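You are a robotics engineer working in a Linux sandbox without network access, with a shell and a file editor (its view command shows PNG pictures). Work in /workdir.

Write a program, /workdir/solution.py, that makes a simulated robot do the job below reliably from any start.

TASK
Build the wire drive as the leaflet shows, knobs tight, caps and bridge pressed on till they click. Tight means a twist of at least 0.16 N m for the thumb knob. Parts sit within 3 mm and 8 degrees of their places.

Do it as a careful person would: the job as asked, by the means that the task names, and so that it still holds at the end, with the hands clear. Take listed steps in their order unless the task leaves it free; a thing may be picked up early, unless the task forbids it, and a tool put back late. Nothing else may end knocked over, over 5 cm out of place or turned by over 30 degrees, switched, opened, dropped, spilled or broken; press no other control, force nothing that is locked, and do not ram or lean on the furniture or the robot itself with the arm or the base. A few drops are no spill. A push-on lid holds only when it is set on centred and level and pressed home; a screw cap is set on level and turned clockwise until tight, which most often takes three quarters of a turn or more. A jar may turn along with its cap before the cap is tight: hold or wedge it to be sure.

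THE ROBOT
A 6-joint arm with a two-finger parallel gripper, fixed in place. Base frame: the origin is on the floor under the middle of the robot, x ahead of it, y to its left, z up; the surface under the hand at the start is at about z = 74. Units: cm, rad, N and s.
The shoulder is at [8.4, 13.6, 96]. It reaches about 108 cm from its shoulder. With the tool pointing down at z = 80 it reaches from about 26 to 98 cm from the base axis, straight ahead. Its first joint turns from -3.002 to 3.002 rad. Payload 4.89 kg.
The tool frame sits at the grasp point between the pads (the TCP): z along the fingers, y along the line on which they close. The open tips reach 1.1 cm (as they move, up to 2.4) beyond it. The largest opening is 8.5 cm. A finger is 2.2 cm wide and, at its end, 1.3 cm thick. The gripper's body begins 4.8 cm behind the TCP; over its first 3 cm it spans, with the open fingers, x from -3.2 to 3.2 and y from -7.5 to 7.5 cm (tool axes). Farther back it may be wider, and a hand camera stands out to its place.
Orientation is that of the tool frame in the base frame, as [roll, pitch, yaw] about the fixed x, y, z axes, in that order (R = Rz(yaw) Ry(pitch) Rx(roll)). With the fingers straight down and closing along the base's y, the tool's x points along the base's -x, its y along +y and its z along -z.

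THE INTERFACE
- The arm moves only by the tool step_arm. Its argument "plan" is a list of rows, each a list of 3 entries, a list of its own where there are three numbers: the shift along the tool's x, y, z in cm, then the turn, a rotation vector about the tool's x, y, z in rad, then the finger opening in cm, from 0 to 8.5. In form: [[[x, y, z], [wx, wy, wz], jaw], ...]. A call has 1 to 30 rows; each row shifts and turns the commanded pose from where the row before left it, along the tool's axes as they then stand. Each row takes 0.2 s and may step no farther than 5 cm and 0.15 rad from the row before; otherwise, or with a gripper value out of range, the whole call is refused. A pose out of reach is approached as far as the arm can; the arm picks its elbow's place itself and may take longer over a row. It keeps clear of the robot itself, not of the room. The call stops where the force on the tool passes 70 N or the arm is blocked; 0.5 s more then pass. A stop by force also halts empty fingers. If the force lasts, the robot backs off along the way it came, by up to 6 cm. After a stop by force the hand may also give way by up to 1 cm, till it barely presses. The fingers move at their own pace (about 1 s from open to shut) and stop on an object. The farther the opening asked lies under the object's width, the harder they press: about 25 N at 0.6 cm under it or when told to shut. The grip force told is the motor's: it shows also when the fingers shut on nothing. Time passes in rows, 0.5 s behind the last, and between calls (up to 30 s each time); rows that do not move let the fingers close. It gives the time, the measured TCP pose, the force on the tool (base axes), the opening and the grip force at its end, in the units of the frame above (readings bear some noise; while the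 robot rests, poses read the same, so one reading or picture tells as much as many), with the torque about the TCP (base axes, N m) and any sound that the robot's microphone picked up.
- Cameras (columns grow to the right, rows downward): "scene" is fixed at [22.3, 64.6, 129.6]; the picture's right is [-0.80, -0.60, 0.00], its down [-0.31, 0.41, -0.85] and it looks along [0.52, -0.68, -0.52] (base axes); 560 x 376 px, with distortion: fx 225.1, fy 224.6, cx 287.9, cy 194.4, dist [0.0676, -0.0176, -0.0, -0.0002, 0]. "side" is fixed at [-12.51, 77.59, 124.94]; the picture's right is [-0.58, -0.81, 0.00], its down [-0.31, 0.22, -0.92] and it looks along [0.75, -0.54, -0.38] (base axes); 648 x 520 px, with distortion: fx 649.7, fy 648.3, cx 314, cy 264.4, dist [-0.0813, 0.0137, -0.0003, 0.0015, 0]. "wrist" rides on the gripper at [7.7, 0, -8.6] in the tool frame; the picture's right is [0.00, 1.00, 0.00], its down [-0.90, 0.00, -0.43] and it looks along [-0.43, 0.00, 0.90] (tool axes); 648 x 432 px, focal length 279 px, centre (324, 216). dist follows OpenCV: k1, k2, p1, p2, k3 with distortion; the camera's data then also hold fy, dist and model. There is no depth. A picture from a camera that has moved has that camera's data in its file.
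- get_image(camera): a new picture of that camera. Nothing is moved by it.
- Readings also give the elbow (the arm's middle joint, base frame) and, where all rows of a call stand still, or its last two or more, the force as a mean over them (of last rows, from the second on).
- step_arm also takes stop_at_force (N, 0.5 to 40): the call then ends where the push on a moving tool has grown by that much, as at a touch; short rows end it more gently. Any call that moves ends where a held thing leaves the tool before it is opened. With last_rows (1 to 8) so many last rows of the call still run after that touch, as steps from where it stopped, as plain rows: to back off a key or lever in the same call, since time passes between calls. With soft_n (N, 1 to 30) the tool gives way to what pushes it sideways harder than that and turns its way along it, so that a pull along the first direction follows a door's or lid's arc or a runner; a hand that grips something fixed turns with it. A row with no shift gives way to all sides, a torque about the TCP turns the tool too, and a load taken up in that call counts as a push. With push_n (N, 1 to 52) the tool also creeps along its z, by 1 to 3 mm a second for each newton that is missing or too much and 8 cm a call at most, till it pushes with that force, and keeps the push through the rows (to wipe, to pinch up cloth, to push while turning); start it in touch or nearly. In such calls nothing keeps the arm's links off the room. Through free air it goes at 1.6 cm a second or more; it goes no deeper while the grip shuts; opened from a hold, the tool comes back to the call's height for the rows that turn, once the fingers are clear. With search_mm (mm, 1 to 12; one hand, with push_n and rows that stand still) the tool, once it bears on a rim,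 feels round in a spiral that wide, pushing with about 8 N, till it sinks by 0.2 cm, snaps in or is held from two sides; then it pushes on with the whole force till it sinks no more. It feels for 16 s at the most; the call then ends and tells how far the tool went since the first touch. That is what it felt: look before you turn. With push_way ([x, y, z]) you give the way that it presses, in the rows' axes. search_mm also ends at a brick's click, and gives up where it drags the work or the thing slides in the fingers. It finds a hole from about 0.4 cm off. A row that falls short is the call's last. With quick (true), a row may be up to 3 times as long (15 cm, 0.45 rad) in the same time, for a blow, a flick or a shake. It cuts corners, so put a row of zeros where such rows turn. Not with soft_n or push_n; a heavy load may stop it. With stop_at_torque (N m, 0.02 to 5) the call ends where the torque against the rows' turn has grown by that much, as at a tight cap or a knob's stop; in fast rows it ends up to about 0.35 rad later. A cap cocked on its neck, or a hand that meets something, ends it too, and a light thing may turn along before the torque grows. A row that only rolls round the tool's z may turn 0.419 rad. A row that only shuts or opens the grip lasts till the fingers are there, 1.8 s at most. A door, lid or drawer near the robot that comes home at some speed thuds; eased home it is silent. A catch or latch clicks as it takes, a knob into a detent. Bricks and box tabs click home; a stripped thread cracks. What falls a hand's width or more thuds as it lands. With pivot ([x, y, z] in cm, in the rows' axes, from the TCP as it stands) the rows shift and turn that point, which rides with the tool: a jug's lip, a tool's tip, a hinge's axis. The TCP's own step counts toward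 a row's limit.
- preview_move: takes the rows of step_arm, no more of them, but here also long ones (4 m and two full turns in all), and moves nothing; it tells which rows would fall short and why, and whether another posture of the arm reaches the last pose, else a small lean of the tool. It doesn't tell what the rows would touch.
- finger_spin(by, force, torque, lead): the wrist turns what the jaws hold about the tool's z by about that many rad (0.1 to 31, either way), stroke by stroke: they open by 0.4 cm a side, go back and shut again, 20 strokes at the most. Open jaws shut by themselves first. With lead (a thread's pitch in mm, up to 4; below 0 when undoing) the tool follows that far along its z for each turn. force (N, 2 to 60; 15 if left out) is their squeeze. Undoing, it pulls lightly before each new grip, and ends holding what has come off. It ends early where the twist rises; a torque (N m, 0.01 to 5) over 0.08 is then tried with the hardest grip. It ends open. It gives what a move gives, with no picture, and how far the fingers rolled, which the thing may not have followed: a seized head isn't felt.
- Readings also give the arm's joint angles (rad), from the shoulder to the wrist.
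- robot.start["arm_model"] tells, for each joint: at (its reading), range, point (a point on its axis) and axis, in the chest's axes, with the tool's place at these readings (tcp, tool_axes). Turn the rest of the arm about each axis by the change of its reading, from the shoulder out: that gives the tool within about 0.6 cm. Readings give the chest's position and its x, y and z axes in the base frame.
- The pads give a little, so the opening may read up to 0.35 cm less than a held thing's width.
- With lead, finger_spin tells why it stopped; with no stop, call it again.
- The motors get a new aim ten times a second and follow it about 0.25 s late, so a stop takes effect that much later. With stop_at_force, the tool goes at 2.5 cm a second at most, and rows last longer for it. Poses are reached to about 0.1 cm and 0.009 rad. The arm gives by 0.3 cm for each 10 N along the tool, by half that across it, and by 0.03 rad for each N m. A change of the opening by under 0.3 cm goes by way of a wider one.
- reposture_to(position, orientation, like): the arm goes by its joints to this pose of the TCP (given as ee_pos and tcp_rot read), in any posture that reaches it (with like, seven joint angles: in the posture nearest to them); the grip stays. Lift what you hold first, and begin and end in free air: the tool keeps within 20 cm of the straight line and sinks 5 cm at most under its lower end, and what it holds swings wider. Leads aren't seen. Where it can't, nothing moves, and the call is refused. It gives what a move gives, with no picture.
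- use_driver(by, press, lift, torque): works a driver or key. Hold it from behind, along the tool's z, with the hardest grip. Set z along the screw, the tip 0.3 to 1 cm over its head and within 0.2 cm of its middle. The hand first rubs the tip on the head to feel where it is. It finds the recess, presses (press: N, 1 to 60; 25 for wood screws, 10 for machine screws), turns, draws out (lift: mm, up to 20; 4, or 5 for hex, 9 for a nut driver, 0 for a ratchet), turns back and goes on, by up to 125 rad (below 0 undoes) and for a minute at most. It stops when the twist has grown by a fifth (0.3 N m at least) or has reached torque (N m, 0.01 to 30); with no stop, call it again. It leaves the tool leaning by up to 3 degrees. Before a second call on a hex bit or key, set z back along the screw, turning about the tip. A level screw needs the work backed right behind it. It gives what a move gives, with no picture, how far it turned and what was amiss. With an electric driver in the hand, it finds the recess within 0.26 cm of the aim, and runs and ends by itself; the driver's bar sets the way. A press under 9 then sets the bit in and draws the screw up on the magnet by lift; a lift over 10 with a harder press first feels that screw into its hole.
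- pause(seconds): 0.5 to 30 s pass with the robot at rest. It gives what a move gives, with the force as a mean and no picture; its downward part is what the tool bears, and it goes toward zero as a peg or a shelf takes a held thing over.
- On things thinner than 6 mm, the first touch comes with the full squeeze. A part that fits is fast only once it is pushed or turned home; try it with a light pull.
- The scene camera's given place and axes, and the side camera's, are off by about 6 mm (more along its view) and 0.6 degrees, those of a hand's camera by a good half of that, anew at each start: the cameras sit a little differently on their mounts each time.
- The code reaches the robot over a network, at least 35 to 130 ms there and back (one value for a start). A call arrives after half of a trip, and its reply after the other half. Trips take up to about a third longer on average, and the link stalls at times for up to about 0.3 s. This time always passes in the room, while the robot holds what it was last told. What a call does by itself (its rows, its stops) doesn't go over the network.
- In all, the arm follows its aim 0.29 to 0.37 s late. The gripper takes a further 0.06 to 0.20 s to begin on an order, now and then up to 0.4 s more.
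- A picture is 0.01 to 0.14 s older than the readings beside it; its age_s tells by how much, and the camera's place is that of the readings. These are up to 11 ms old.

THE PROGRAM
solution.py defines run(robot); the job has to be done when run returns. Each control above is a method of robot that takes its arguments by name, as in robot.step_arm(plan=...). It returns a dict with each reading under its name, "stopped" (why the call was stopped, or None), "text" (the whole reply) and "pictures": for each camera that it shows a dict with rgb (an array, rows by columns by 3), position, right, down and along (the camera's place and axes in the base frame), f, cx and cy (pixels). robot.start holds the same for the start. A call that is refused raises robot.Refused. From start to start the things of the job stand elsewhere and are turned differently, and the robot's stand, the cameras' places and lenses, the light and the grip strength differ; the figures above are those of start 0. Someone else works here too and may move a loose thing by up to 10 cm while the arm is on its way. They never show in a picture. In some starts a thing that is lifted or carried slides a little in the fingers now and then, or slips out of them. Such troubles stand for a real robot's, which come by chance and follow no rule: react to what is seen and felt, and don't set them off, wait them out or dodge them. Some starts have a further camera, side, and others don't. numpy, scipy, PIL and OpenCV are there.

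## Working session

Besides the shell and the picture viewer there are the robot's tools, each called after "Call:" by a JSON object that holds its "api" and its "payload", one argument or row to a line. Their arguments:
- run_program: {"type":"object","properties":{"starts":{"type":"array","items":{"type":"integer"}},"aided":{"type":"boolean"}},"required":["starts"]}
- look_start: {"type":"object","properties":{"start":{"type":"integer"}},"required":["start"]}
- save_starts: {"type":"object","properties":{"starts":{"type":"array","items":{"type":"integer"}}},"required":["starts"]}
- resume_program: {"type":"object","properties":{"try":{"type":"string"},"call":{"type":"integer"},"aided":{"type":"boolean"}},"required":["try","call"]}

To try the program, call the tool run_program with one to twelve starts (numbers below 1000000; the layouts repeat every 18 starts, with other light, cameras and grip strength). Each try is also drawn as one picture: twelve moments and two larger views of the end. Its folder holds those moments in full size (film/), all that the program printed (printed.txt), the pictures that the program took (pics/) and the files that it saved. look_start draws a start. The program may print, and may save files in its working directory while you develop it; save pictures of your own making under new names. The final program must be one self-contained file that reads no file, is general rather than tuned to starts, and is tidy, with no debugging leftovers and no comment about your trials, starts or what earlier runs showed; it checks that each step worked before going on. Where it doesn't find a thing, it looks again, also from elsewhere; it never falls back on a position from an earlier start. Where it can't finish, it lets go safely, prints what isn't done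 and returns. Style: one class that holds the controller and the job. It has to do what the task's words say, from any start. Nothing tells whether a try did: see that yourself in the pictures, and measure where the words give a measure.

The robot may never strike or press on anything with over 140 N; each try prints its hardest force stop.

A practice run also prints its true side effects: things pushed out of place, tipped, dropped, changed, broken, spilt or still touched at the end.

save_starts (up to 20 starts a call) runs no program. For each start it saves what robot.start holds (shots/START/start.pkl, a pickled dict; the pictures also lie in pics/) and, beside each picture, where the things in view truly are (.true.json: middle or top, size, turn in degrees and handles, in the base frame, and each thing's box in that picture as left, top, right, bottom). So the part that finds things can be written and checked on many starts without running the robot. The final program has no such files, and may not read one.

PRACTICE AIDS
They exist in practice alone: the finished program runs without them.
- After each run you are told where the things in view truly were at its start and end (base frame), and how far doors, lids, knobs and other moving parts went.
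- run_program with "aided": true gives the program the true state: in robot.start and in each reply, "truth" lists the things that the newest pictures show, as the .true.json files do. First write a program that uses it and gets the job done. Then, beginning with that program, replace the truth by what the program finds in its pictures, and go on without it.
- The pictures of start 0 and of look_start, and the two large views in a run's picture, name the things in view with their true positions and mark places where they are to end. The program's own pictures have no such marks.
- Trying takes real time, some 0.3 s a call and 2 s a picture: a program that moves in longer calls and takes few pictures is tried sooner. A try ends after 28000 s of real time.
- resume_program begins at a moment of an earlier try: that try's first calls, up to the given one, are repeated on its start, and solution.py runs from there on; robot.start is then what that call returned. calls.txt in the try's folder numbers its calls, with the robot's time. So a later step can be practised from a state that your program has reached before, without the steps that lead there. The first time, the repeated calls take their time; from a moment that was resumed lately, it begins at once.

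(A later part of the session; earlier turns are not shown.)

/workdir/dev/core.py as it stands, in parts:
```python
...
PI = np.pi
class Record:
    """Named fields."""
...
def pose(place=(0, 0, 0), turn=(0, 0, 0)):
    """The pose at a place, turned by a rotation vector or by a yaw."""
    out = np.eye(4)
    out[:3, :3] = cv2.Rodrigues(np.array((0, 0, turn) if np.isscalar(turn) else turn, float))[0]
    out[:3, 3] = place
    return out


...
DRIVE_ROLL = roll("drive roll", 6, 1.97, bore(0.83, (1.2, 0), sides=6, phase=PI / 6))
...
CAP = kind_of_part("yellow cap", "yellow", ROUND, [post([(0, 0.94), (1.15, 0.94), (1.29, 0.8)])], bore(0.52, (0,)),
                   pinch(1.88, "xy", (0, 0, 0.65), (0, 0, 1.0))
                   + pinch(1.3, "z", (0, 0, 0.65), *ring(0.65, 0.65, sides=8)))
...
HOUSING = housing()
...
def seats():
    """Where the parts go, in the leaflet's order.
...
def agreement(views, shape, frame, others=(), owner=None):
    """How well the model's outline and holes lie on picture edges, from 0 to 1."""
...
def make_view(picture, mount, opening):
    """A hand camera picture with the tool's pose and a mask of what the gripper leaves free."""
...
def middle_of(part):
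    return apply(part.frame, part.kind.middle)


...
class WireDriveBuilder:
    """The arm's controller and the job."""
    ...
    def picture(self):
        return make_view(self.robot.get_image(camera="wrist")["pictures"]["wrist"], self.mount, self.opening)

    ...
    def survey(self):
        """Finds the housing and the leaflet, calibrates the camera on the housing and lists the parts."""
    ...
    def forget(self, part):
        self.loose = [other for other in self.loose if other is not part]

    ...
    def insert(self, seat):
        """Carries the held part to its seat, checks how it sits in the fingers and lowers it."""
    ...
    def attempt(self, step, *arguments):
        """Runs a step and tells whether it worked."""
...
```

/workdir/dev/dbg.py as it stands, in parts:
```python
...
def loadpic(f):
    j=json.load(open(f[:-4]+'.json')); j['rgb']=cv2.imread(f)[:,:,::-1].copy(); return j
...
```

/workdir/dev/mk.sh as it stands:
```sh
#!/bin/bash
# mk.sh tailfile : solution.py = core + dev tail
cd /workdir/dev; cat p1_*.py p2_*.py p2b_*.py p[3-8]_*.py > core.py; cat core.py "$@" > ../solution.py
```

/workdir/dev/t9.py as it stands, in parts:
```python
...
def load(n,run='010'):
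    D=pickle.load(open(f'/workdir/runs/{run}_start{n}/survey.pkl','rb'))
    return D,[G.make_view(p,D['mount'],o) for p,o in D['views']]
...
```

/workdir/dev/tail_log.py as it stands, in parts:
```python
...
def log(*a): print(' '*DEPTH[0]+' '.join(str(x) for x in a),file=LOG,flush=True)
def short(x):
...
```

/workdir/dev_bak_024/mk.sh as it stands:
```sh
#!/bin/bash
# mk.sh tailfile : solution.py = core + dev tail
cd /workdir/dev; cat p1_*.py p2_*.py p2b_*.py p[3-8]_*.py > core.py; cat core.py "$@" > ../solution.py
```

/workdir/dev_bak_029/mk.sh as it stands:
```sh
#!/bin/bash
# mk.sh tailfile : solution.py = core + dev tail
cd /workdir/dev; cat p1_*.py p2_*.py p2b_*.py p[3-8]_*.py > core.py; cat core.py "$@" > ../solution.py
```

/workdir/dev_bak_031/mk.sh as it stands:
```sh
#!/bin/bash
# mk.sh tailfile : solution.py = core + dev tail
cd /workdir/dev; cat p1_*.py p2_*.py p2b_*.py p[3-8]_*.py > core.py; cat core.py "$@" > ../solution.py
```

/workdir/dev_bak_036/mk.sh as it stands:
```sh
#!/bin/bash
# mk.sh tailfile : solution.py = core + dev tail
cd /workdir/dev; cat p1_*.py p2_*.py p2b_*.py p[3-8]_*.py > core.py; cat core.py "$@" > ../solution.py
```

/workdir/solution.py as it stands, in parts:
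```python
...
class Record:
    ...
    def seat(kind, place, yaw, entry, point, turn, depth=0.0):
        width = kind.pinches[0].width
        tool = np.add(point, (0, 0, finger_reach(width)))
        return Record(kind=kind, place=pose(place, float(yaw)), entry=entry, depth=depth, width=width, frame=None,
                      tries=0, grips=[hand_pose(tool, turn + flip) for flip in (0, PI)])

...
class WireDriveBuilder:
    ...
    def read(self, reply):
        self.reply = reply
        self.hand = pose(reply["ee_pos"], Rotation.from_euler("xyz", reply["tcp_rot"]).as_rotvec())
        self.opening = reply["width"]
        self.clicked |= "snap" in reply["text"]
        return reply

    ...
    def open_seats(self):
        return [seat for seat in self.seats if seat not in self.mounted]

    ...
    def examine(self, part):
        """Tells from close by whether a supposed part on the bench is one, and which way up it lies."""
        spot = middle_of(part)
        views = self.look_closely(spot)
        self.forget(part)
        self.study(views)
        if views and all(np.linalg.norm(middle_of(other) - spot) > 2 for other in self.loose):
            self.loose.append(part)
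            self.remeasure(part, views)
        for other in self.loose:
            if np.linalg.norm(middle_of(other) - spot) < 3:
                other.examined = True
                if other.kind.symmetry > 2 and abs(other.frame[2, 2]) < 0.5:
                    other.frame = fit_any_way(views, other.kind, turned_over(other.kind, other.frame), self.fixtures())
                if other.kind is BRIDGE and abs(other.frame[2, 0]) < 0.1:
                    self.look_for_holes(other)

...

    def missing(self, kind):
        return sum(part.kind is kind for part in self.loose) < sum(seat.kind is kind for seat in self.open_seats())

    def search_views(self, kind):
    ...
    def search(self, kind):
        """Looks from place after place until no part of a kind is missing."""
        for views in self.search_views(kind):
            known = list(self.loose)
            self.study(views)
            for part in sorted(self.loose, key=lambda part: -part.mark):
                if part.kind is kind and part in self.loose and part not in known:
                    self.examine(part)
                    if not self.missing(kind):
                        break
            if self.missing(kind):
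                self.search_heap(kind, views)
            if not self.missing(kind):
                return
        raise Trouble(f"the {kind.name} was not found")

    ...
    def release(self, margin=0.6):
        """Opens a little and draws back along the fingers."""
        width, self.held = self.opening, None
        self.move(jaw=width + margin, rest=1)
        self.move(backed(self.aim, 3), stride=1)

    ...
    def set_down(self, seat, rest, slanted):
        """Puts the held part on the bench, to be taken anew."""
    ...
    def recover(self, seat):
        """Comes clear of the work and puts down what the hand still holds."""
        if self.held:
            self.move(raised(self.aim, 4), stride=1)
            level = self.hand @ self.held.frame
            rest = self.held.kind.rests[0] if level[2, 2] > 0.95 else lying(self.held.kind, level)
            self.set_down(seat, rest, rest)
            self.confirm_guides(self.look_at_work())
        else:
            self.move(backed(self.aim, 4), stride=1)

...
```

```bash
cd /workdir && cat dev/ld.py | head -50; sed -n 505,600p solution.py; cat runs/038_start218/pics/004_wrist.json | head -c 700
```

```text
from dbg import *
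import core as G, os
def run(r):
    d=glob.glob(f'/workdir/runs/{r}*')[0]
    R=G.Record(d=d,cal=pickle.load(open(d+'/cal.pkl','rb')),pics=pickle.load(open(d+'/pics.pkl','rb')))
    R.files=dict(zip(sorted(R.pics),sorted((f for f in glob.glob(d+'/pics/*_wrist.png') if '/000_' not in f),key=lambda f:int(f.split('/')[-1].split('_')[0]))))
    def view(n):
        v=G.make_view(loadpic(R.files[n]),R.cal['mount'],R.pics[n]['opening']); v.info=R.pics[n]; v.n=n; return v
    R.view=view; return R
def builder(R,call):
    class Rb: start=pickle.load(open('/workdir/shots/0/start.pkl','rb'))
    b=G.WireDriveBuilder(Rb); d=pickle.loads(pickle.load(open(R.d+'/snaps.pkl','rb'))[call])
    vars(b).update(d); b.arm=G.Record(**d['arm']); b.loose=[G.Record(**{**p,'kind':G.KINDS[p['kind']]}) for p in d['loose']]
    b.mounted=[b.seats[i] for i in d['mounted']]; b.upset=[G.KINDS[i] for i in d['upset']]; b.hand=b.aim.copy()
    for x in b.seats: x.frame=b.housing@x.place
    return b


def traced(view, shape, frame):
    """A copy of a model that keeps only the edges which a picture shows, and expects them just as it shows them."""
    edges = edges_in(view, shape, frame, (), 4)
    if edges is None:
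        return shape
    offset, strength = nearest_edges(edges, 2.0)
    clear = (strength > 0.3) & (np.abs(offset) < 2.8)
    ids = edges.ids[clear]
    kept = {name: getattr(shape, name)[ids] for name in ("points", "tangents", "normals", "crease", "owner")}
    return Record(**{**vars(shape), **kept, "bias": offset[clear]})


def make_view(picture, mount, opening):
    """A hand camera picture with the tool's pose and a mask of what the gripper leaves free."""
    told = np.eye(4)
    told[:3, :3] = Rotation.from_matrix(np.array([picture[k] for k in ("right", "down", "along")]).T).as_matrix()
    told[:3, 3] = picture["position"]
    view = Record(picture=picture, image=picture["rgb"], told=told, camera=told @ mount,
                  hand=told @ inverse(CAMERA), opening=opening, focal=picture["f"],
                  centre=np.array([picture["cx"], picture["cy"]]) - 0.5)
    view.free = np.zeros(view.image.shape[:2], np.uint8)
    view.free[4:335, 4:-4] = 1
    margin = 0.06 if np.any(mount != np.eye(4)) else 0.6
    outline(view, [block(*box) for box in finger_boxes(opening, margin)], view.hand, view.free, 0)
    return view


# ---------------------------------------------------------------- finding things

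def ramp(values, low, high):
    return np.clip((values - low) / (high - low), 0, 1)


def tones(image):
    """Brightness, redness and blueness on a log scale."""
    red, green, blue = np.log(cv2.GaussianBlur(np.float32(image), (0, 0), 0.7) + 8).transpose(2, 0, 1)
    return np.dstack([(red + 2 * green + blue) / 4, red - green, blue - green])


def bench_tone(views):
    """The tones of the bare bench, which fills most of the pictures."""
    pixels = np.vstack([tones(view.image)[view.free > 0][::17] for view in views])
    return np.median(pixels[pixels[:, 2] < np.median(pixels[:, 2])], axis=0)


def contrast(view, bench):
    """The picture's tones less those of the bare bench round about, and where it is light enough for the bench."""
    tone = tones(view.image)
    bare = (np.abs(tone - bench) < (0.9, 0.08, 0.13)).all(2) & (view.free > 0)
    small = cv2.resize(np.dstack([tone, np.ones(bare.shape)]).astype(np.float32) * bare[..., None], None,
                       fx=0.25, fy=0.25, interpolation=cv2.INTER_AREA)
    small = cv2.GaussianBlur(small, (0, 0), 4) + 0.05 * cv2.GaussianBlur(small, (0, 0), 15)
    ground = (small[..., :3] + 1e-3 * bench) / (small[..., 3:] + 1e-3)
    ground = cv2.resize(ground.astype(np.float32), bare.shape[::-1])
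    return tone - ground, tone[..., 0] > bench[0] - 1


def glare(yellow, bright):
    """Those bright patches that are shot through with yellow: brass that mirrors a lamp."""
    both = cv2.morphologyEx(np.minimum(1, yellow + bright), cv2.MORPH_CLOSE, np.ones((5, 5)))
    labels = cv2.connectedComponents((both > 0.4).astype(np.uint8))[1]
    share = np.bincount(labels.ravel(), yellow.ravel()) / np.bincount(labels.ravel())
    return both * (labels > 0) * (share[labels] > 0.1)


def colours(view, bench):
    """For each colour of part, how surely each pixel shows it, packed into bytes."""
    tone, lit = contrast(view, bench)
    light, redness, blueness = tone.transpose(2, 0, 1)
    red = ramp(redness, 0.22, 0.45)
    blue = ramp(blueness, 0.3, 0.5) * ramp(-redness, 0.1, 0.2)
    green = ramp(-redness, 0.16, 0.32) * ramp(-blueness, -0.2, 0)
    yellow = ramp(-blueness, 0.12, 0.26) * (1 - red) * (1 - green)
    yellow = np.maximum(yellow, glare(yellow, ramp(light, 0.08, 0.2) * (1 - np.max([red, blue, green], axis=0))))
    grey = np.maximum(ramp(blueness + 0.15 * ramp(light, 0.1, 1), 0.04, 0.12), ramp(np.abs(light + 0.2), 0.55, 0.95))
    grey *= 1 - np.max([red, blue, green, yellow], axis=0)
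    some = np.minimum(1, red + blue + green + yellow + grey)
    shares = {"red": red, "blue": blue, "green": green, "yellow": yellow, "grey": grey, "any": some,
              "pale": grey * ramp(light, -0.7, -0.3), "bare": (1 - some) * lit}
    return {colour: cv2.convertScaleAbs(share, alpha=255) for colour, share in shares.items()}


def tint(view, colour):
    """How surely each pixel shows a colour, from 0 to 1."""
    return view.colours[colour] * np.float32(1 / 255)


def frame_points(width, ys):
    """Points round a rectangle."""
    corners = np.array([(-width, ys[0], 0), (width, ys[0], 0), (width, ys[1], 0), (-width, ys[1], 0)], float)
    return np.vstack([edge_samples(a, b, 4) for a, b in zip(corners, np.roll(corners, -1, axis=0))])


def scan(views, colour, inner, outer, xs, ys, z, yaws):
{"position": [43.36, -15.93, 117.06], "right": [0.3893, 0.9211, 0.0021], "down": [0.9033, -0.3823, 0.1944], "along": [0.1799, -0.0738, -0.981], "f": 278.7, "cx": 324.0, "cy": 216.0, "age_s": 0.038}
```

```bash
cd /workdir && cat > dev/crop218.py <<'E'
import glob, cv2, json, numpy as np
d='runs/038_start218'
calls=[l.split() for l in open(d+'/calls.txt')]
gi=[(int(c[0]),float(c[1])) for c in calls if c[3]=='get_image']
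pics=sorted(glob.glob(d+'/pics/*_wrist.png'))[1:]
P=np.array([76.1,64.9,74.6]); ims=[]
for (n,t),p in zip(gi,pics):
    if t>800: break
    j=json.load(open(p[:-4]+'.json'))
    v=P-np.array(j['position']); z=v@j['along']
    u=j['cx']+j['f']*(v@j['right'])/z; w=j['cy']+j['f']*(v@j['down'])/z
    if z>0 and 0<u<648 and 0<w<432:
        im=cv2.getRectSubPix(cv2.imread(p),(110,110),(u,w)); im=cv2.resize(im,(220,220),interpolation=cv2.INTER_CUBIC)
        cv2.putText(im,f'{n} {t:.0f}s d{np.linalg.norm(v):.0f}',(3,14),0,0.5,(0,255,0),1); ims.append(im)
print(len(ims)); ims=ims[:36]
while len(ims)%6: ims.append(np.zeros_like(ims[0]))
cv2.imwrite('/tmp/c218.png',np.vstack([np.hstack(ims[i:i+6]) for i in range(0,len(ims),6)]))
E
python3 dev/crop218.py
```

```text
42
```

View /tmp/c218.png

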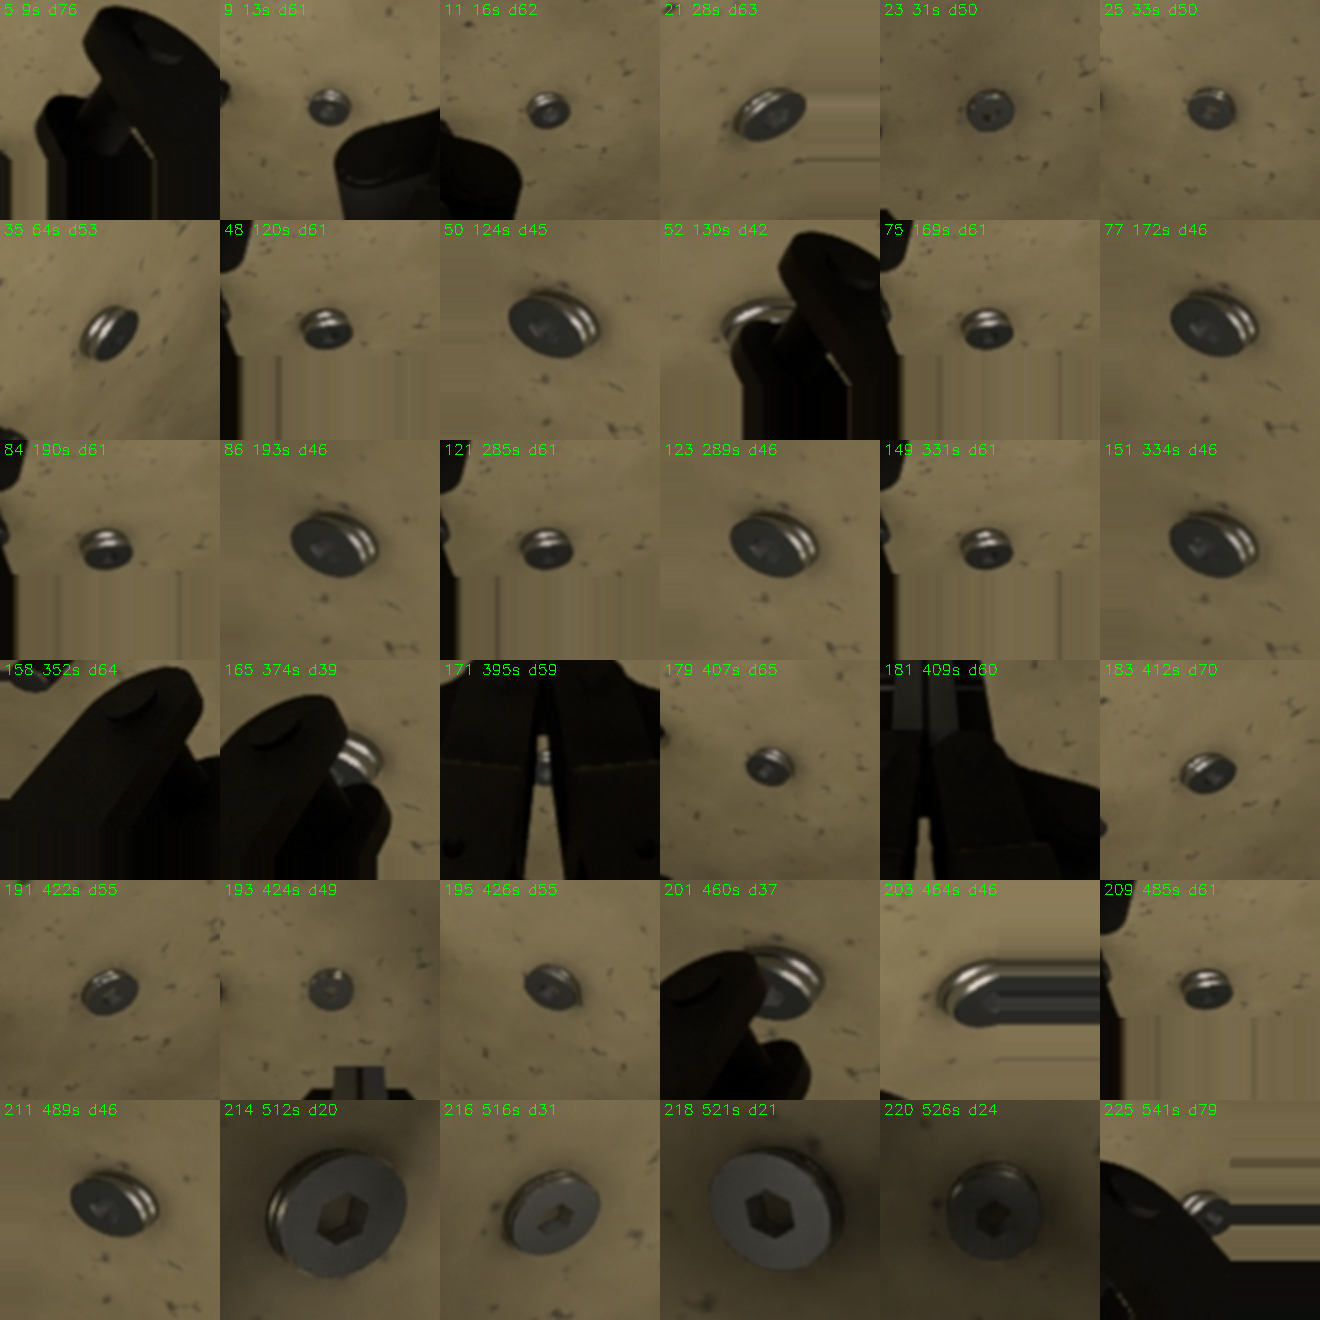

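```bash
cd /workdir && cat dev/dbg.py | head -20; cat > dev/re218.py <<'E'
import sys; sys.path.insert(0,'/workdir/dev')
from dbg import *
import core as G, time
d='/workdir/runs/038_start218'
calls=[l.split() for l in open(d+'/calls.txt')]
gi=[(int(c[0]),float(c[1])) for c in calls if c[3]=='get_image']
files=dict(zip([n for n,_ in gi],sorted(glob.glob(d+'/pics/*_wrist.png'))[1:]))
print([(n,round(t)) for n,t in gi if t<760])
class Rb: start=pickle.load(open('/workdir/shots/0/start.pkl','rb'))
b=G.WireDriveBuilder(Rb)
order=iter(sorted(files))
def look_from(hands):
    out=[]
    for h in hands:
        n=next(order); v=G.make_view(loadpic(files[n]),b.mount,0); out.append(v)
        print(n,np.linalg.norm(v.hand[:3,3]-h[:3,3]).round(1),end='; ')
    return out
b.look_from=look_from; b.move=lambda *a,**k:None
b.survey()
print()
for p in b.loose: print(p.kind.name,G.middle_of(p).round(1),round(p.mark,2),round(p.distance))
pickle.dump(dict(housing=b.housing,leaflet=b.leaflet,mount=b.mount,tone=b.tone,bench=b.bench,clarity=b.clarity),open('/tmp/cal218.pkl','wb'))
E
cd dev && time python3 re218.py
```

```text
import sys,pickle,cv2,numpy as np
sys.path.insert(0,'/workdir/dev')
np.set_printoptions(suppress=True, linewidth=200, precision=3)
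def gam(im,g=0.6): return (255*(np.clip(im,0,255)/255.)**g).astype(np.uint8)
def overlay(G,view,items,size=(480,360),pad=14,others=(),full=False):
    E=[G.edges_in(view,s,f,others,2) for s,f in items]; E=[e for e in E if e]
    P=np.vstack([G.project(view,G.apply(f,s.corners)) for s,f in items])
    lo=np.clip(P.min(0)-pad,0,[600,400]);hi=np.clip(P.max(0)+pad,40,[648,432])
    if full: lo=np.zeros(2);hi=np.array([648,432.])
    k=min(size[0]/(hi-lo)[0],size[1]/(hi-lo)[1]); c=(lo+hi)/2
    M=np.array([[-k,0,size[0]/2+k*c[0]],[0,-k,size[1]/2+k*c[1]]])
    im=cv2.warpAffine(gam(view.image)[:,:,::-1].copy(),M,size,flags=cv2.INTER_CUBIC)
    for e in E:
        for p,r in zip(e.pixels@M[:,:2].T+M[:,2],e.rim):
            cv2.circle(im,(int(p[0]*16),int(p[1]*16)),14,(0,255,0) if r else (255,255,0),-1,cv2.LINE_AA,4)
    return im
def label(im,t):
    cv2.putText(im,t,(3,14),0,0.45,(0,0,0),3); cv2.putText(im,t,(3,14),0,0.45,(255,255,255),1); return im
def sheet(ims,n,name='/workdir/a.png'):
    ims=list(ims)
[(3, 6), (5, 9), (7, 11), (9, 13), (11, 16), (13, 18), (15, 21), (17, 23), (19, 26), (21, 28), (23, 31), (25, 33), (27, 50), (29, 54), (31, 57), (33, 61), (35, 64), (37, 68), (39, 71), (41, 74), (44, 113), (46, 117), (48, 120), (50, 124), (52, 130), (58, 139), (61, 144), (71, 161), (73, 165), (75, 169), (77, 172), (80, 182), (82, 186), (84, 190), (86, 193), (89, 220), (91, 224), (93, 229), (95, 233), (97, 245), (102, 251), (105, 258), (117, 278), (119, 281), (121, 285), (123, 289), (125, 294), (131, 302), (134, 309), (145, 323), (147, 327), (149, 331), (151, 334), (154, 344), (156, 348), (158, 352), (161, 366), (163, 370), (165, 374), (167, 379), (169, 390), (171, 395), (173, 399), (175, 402), (177, 405), (179, 407), (181, 409), (183, 412), (185, 414), (187, 416), (189, 419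), (191, 422), (193, 424), (195, 426), (197, 451), (199, 455), (201, 460), (203, 464), (205, 478), (207, 482), (209, 485), (211, 489), (214, 512), (216, 516), (218, 521), (220, 526), (223, 538), (225, 541), (227, 544), (229, 546), (231, 549), (233, 551), (235, 554), (237, 556), (239, 558), (241, 561), (243, 564), (245, 566), (247, 602), (249, 607), (251, 611), (253, 616), (255, 631), (257, 635), (259, 640), (261, 644), (263, 659), (268, 669), (275, 688), (277, 693), (279, 697), (281, 702), (283, 714), (285, 718), (287, 723), (290, 736), (292, 740), (294, 745), (296, 749), (298, 759)]
3 0.2; 5 0.2; 7 0.2; 9 0.6; 11 0.2; 13 0.2; 15 0.1; 17 0.2; 19 0.2; 21 0.2; 23 0.7; 25 0.7; 27 0.3; 29 0.1; 31 0.1; 33 0.1; 35 0.1; 37 0.1; 39 0.1; 41 0.2; 44 0.2; 46 0.1; 48 0.1; 50 0.5; 
outlet guide [83.8 20.3 75.3] 1.54 43
left red arm [69.  43.4 74.7] 1.28 41
right red arm [77.8 -1.2 74.7] 1.53 41
inlet guide [51.2 43.5 75.3] 1.38 44
yellow cap [ 62.7 -31.6  74.8] 1.27 44
green bridge [48.1 52.7 74.8] 1.32 44
thumb knob [77.2  7.9 75.1] 1.35 42
pressure roll [76.6 32.8 74.6] 1.85 25
drive roll [59.2  5.  74.6] 1.67 27
pressure roll [59.1 -5.5 74.6] 1.33 42
pressure roll [76.3 64.7 74.6] 1.39 51
tensioner [93.8 46.7 74.8] 1.46 51
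tensioner [ 56.1 -14.3  74.8] 1.29 43
real	0m38.311s
user	0m44.434s
sys	0m1.411s
```

```bash
cd /workdir && cp solution.py /tmp/solution_038.py && cp -r dev dev_bak_038 && grep -n "def missing\|def recover\|def search(\|def set_down" dev/p*.py && python3 - <<'E'
import re,glob
def rep(old,new):
    hits=[f for f in glob.glob('/workdir/dev/p[1-8]*_*.py') if old in open(f).read()]
    assert len(hits)==1,(hits,old)
    s=open(hits[0]).read(); assert s.count(old)==1
    open(hits[0],'w').write(s.replace(old,new))
rep('''    def missing(self, kind):
        return sum(part.kind is kind for part in self.loose) < sum(seat.kind is kind for seat in self.open_seats())
''','''    def surplus(self, kind):
        """How many more parts of a kind seem to lie about than are still needed."""
        return sum(part.kind is kind for part in self.loose) - sum(seat.kind is kind for seat in self.open_seats())

    def missing(self, kind):
        return self.surplus(kind) < 0

    def examine_look_alikes(self, kind):
        """From afar a missing part can pass for another of its colour, of which there then seem to be too many."""
        for part in sorted(self.loose, key=lambda part: -part.distance):
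            alike = part.kind.colour == kind.colour and self.surplus(part.kind) > 0
            if alike and self.missing(kind) and part in self.loose and not part.examined:
                self.examine(part)
''')
rep('''                    if not self.missing(kind):
                        break
            if self.missing(kind):
''','''                    if not self.missing(kind):
                        break
            self.examine_look_alikes(kind)
            if self.missing(kind):
''')
rep('''        """Comes clear of the work and puts down what the hand still holds."""
''','''        """Comes clear of the work and puts down what the hand still holds, which may have turned in the fingers."""
''')
rep('''            self.set_down(seat, rest, rest)
            self.confirm_guides''','''            self.upset.append(self.held.kind)
            self.set_down(seat, rest, rest)
            self.confirm_guides''')
rep('''        self.loose.append(part)
        self.release(1.0)
''','''        part.examined = False
        self.loose.append(part)
        self.release(1.0)
''')
E
bash dev/mk.sh /dev/null && diff /tmp/solution_038.py solution.py; awk 'length>120' solution.py | wc -l
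```

```text
dev/p4_look.py:247:    def missing(self, kind):
dev/p4_look.py:264:    def search(self, kind):
dev/p5_pick.py:228:    def set_down(self, seat, rest, slanted):
dev/p6_mount.py:175:    def recover(self, seat):
1357a1358,1361
>     def surplus(self, kind):
>         """How many more parts of a kind seem to lie about than are still needed."""
>         return sum(part.kind is kind for part in self.loose) - sum(seat.kind is kind for seat in self.open_seats())
> 
1359c1363,1370
<         return sum(part.kind is kind for part in self.loose) < sum(seat.kind is kind for seat in self.open_seats())
---
>         return self.surplus(kind) < 0
> 
>     def examine_look_alikes(self, kind):
>         """From afar a missing part can pass for another of its colour, of which there then seem to be too many."""
>         for part in sorted(self.loose, key=lambda part: -part.distance):
>             alike = part.kind.colour == kind.colour and self.surplus(part.kind) > 0
>             if alike and self.missing(kind) and part in self.loose and not part.examined:
>                 self.examine(part)
1384a1396
>             self.examine_look_alikes(kind)
1622a1635
>         part.examined = False
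1800c1813
<         """Comes clear of the work and puts down what the hand still holds."""
---
>         """Comes clear of the work and puts down what the hand still holds, which may have turned in the fingers."""
1804a1818
>             self.upset.append(self.held.kind)
0
```

```bash
cd /workdir && cat > dev/miss.py <<'E'
# the last picture before a missed grasp and the pictures after it: where was the part?
import glob, cv2, json, numpy as np
ims=[]
for s,P in ((213,[(67.4,73.0,74.6),(78.9,10.4,74.6)]),(217,[(67.8,55.7,75.0),(49.9,10.0,75.0)]),(219,[(62.3,49.2,74.9),(67.6,-35.0,74.9)])):
    d=f'runs/038_start{s}'
    calls=[l.split() for l in open(d+'/calls.txt')]
    gi=[(int(c[0]),float(c[1])) for c in calls if c[3]=='get_image']
    pics=sorted(glob.glob(d+'/pics/*_wrist.png'))[1:]
    for p0 in P:
        row=[]
        for (n,t),p in zip(gi,pics):
            j=json.load(open(p[:-4]+'.json'))
            v=np.array(p0)-np.array(j['position']); z=v@j['along']
            u=j['cx']+j['f']*(v@j['right'])/z; w=j['cy']+j['f']*(v@j['down'])/z
            if z>0 and 60<u<588 and 30<w<330 and np.linalg.norm(v)<32 and len(row)<6 and (row or np.linalg.norm(v)<22):
                im=cv2.imread(p); cv2.circle(im,(int(u),int(w)),4,(255,0,255),-1)
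                im=cv2.resize(cv2.getRectSubPix(im,(360,300),(u,w)),(240,200),interpolation=cv2.INTER_AREA)
                cv2.putText(im,f'{s}: {n} {t:.0f}s d{np.linalg.norm(v):.0f}',(3,14),0,0.5,(0,255,0),1); row.append(im)
        while len(row)<6: row.append(np.zeros((200,240,3),np.uint8))
        ims.append(np.hstack(row))
cv2.imwrite('/tmp/miss.png',np.vstack(ims))
E
python3 dev/miss.py
```

```text
(no output)
```

View /tmp/miss.png

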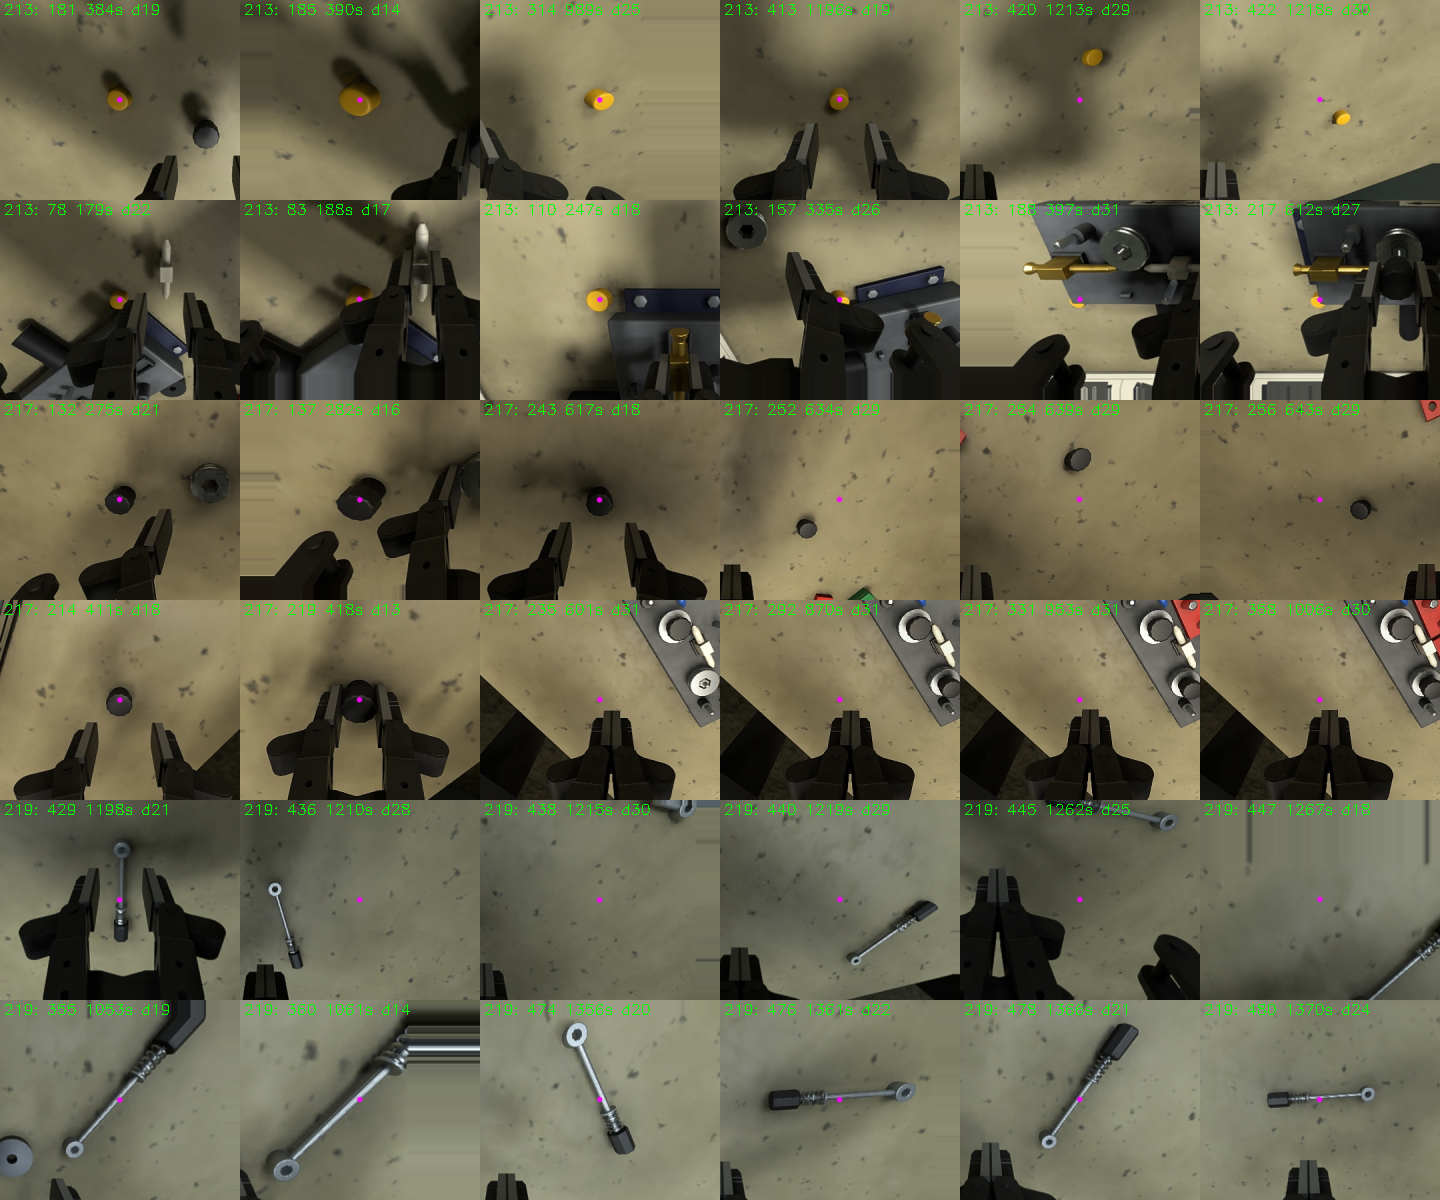

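Call:
{"api": "save_starts", "payload": {
  "starts": [217]
}}

```text
shots/217: start.pkl, pics/000_scene.true.json, pics/000_wrist.true.json, pics/000_side.true.json
```

```bash
cd /workdir && cp solution.py /tmp/solution_new.py && python3 - <<'E'
import sys,pickle; sys.path.insert(0,'dev')
import core as G, numpy as np
class Rb: start=pickle.load(open('shots/217/start.pkl','rb'))
b=G.WireDriveBuilder(Rb)
arm={k:np.array(v).tolist() for k,v in vars(b.arm).items()}
open('dev/tail_cap.py','w').write(f'''
def _arm(b,start):
    b.arm=Record(**{arm!r}); b.arm.base=np.array(b.arm.base)
WireDriveBuilder.measure_arm=_arm
def MAIN(b):
    study=b.study
    def first(views):
        b.mounted=b.seats[:13]; del b.study; study(views)
    b.study=first
    b.survey(); b.clarity=agreement(b.work_views,HOUSING,b.housing,[(s.kind,s.frame) for s in b.mounted]); log('clarity',b.clarity,short(b.loose))
    seat=b.seats[13]
    while seat not in b.mounted and seat.tries<5:
        seat.tries+=1
        if not b.attempt(b.mount_part,seat): b.attempt(b.recover,seat)
''')
E
bash dev/mk.sh tail_log.py tail_cap.py && python3 -c "import ast;ast.parse(open('/workdir/solution.py').read())" && tail -15 solution.py | cut -c1-200
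```

```text
def MAIN(b): b.build()

def _arm(b,start):
    b.arm=Record(**{'base': [6.0, -0.01, 95.99], 'offset': 13.402856515634461, 'plane': 0.6974400000000038, 'upper': 42.49565784679915, 'fore': 39.20142072119517, 'wrist': 9.997393181160241, 'hand': 2
WireDriveBuilder.measure_arm=_arm
def MAIN(b):
    study=b.study
    def first(views):
        b.mounted=b.seats[:13]; del b.study; study(views)
    b.study=first
    b.survey(); b.clarity=agreement(b.work_views,HOUSING,b.housing,[(s.kind,s.frame) for s in b.mounted]); log('clarity',b.clarity,short(b.loose))
    seat=b.seats[13]
    while seat not in b.mounted and seat.tries<5:
        seat.tries+=1
        if not b.attempt(b.mount_part,seat): b.attempt(b.recover,seat)
```

Call:
{"api": "resume_program", "payload": {
  "try": "038_start217",
  "call": 491,
  "aided": true
}}

```text
start 217: the program ran to its end; ended at 1674 s after 233 calls; force stops 0; side effects: none; picture: runs/040_start217/film.png
truly, at the start (base frame, cm): inlet guide middle [78.0, 18.2, 75.3], turned -89.0 degrees; middle guide middle [72.9, -12.5, 75.3], turned 163.0 degrees; outlet guide middle [51.7, -25.6, 75.3], turned -123.0 degrees; drive roll middle [62.1, 48.4, 74.6], turned 12.0 degrees; left red arm middle [73.9, 34.7, 75.7], turned 95.0 degrees; pressure roll middle [64.4, 31.3, 74.6], turned 110.0 degrees; tensioner middle [52.7, 33.7, 74.9], turned -68.0 degrees; drive roll middle [52.3, -6.5, 74.6], turned -56.0 degrees; right red arm middle [83.0, -20.4, 75.7], turned -87.0 degrees; pressure roll middle [63.3, -43.8, 74.6], turned -47.0 degrees; tensioner middle [58.2, -37.7, 74.9], turned -96.0 degrees; thumb knob middle [67.8, 55.7, 75.0], turned 135.0 degrees; thumb knob middle [49.9, 10.0, 75.0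], turned -100.0 degrees; yellow cap middle [75.1, -17.3, 74.6], turned 119.0 degrees; green bridge middle [79.6, 40.2, 74.8], turned -113.0 degrees
truly, at the end (base frame, cm): inlet guide middle [66.7, 19.9, 78.3], turned -90.0 degrees; middle guide middle [66.7, 10.0, 78.3], turned -91.0 degrees; outlet guide middle [66.7, 0.1, 78.3], turned 90.0 degrees; drive roll middle [64.7, 14.5, 78.6], turned -30.0 degrees; left red arm middle [73.9, 34.7, 75.7], turned 95.0 degrees; pressure roll middle [64.4, 31.3, 74.6], turned 110.0 degrees; tensioner middle [52.3, 31.7, 74.9], turned -72.0 degrees; drive roll middle [64.7, 5.5, 78.6], turned -31.0 degrees; right red arm middle [83.0, -20.4, 75.7], turned -87.0 degrees; pressure roll middle [63.3, -43.8, 74.6], turned -47.0 degrees; tensioner middle [58.2, -37.7, 74.9], turned -96.0 degrees; thumb knob middle [69.1, 5.5, 78.0], turned 102.0 degrees; yellow cap middle [74.0, 17.1, 74.6], turned 114.0 degrees; thumb knob middle [64.7, 14.5, 80.2], turned 126.0 degrees; yellow cap middle [80.2, -4.2, 74.6], turned 74.0 degrees; green bridge middle [79.6, 40.2, 74.8], turned -113.0 degrees
the yellow cap did not click
the yellow cap did not click
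the yellow cap did not click
the yellow cap did not click
the yellow cap did not click
```

```bash
cd /workdir && cat > dev/tail_cap.py <<'E'

def step(b,seat):
    while seat not in b.mounted and seat.tries<5:
        seat.tries+=1
        if not b.attempt(b.mount_part,seat): b.attempt(b.recover,seat)
def MAIN(b):
    b.survey(); log('loose',short(b.loose))
    if b.missing(DRIVE_ROLL): b.attempt(b.search,DRIVE_ROLL); log('loose',short(b.loose))
    for i in (7,10): step(b,b.seats[i])
    seat=b.seats[12]; b.cur=seat
    if b.missing(CAP): b.attempt(b.search,CAP)
    b.seats=[x for x in b.seats if x is not b.seats[13]]
    twin=sorted((p for p in b.loose if p.kind is CAP),key=lambda p:np.linalg.norm(middle_of(p)-(65,15,74)))[-1]
    study=b.study
    def blind(views):
        study(views); b.loose=[p for p in b.loose if not(p.kind is CAP and np.linalg.norm(middle_of(p)-middle_of(twin))<2)]
    b.forget(twin); b.study=blind
    flip=pose(CAP.middle,(PI,0,0))@pose(-CAP.middle); examine=b.examine
    def fooled(part):
        before=list(b.loose); examine(part)
        for p in b.loose:
            if p.kind is CAP and p.examined and (p is part or p not in before): p.frame=p.frame@flip
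    b.examine=fooled; b.upset.append(CAP)
    for p in b.loose: p.examined=False
    for _ in range(3):
        if b.attempt(b.fetch,seat): break
    del b.examine
    b.set_down(seat,CAP.rests[0],CAP.rests[0]); b.upset=[]; b.used_grips=[]; b.picture()
    log('SET UP',[(t['centre'],t['tilt']) for t in b.robot.truth if t['name']==CAP.name])
    step(b,seat)
E
bash dev/mk.sh tail_log.py tail_cap.py
```

```text
(no output)
```

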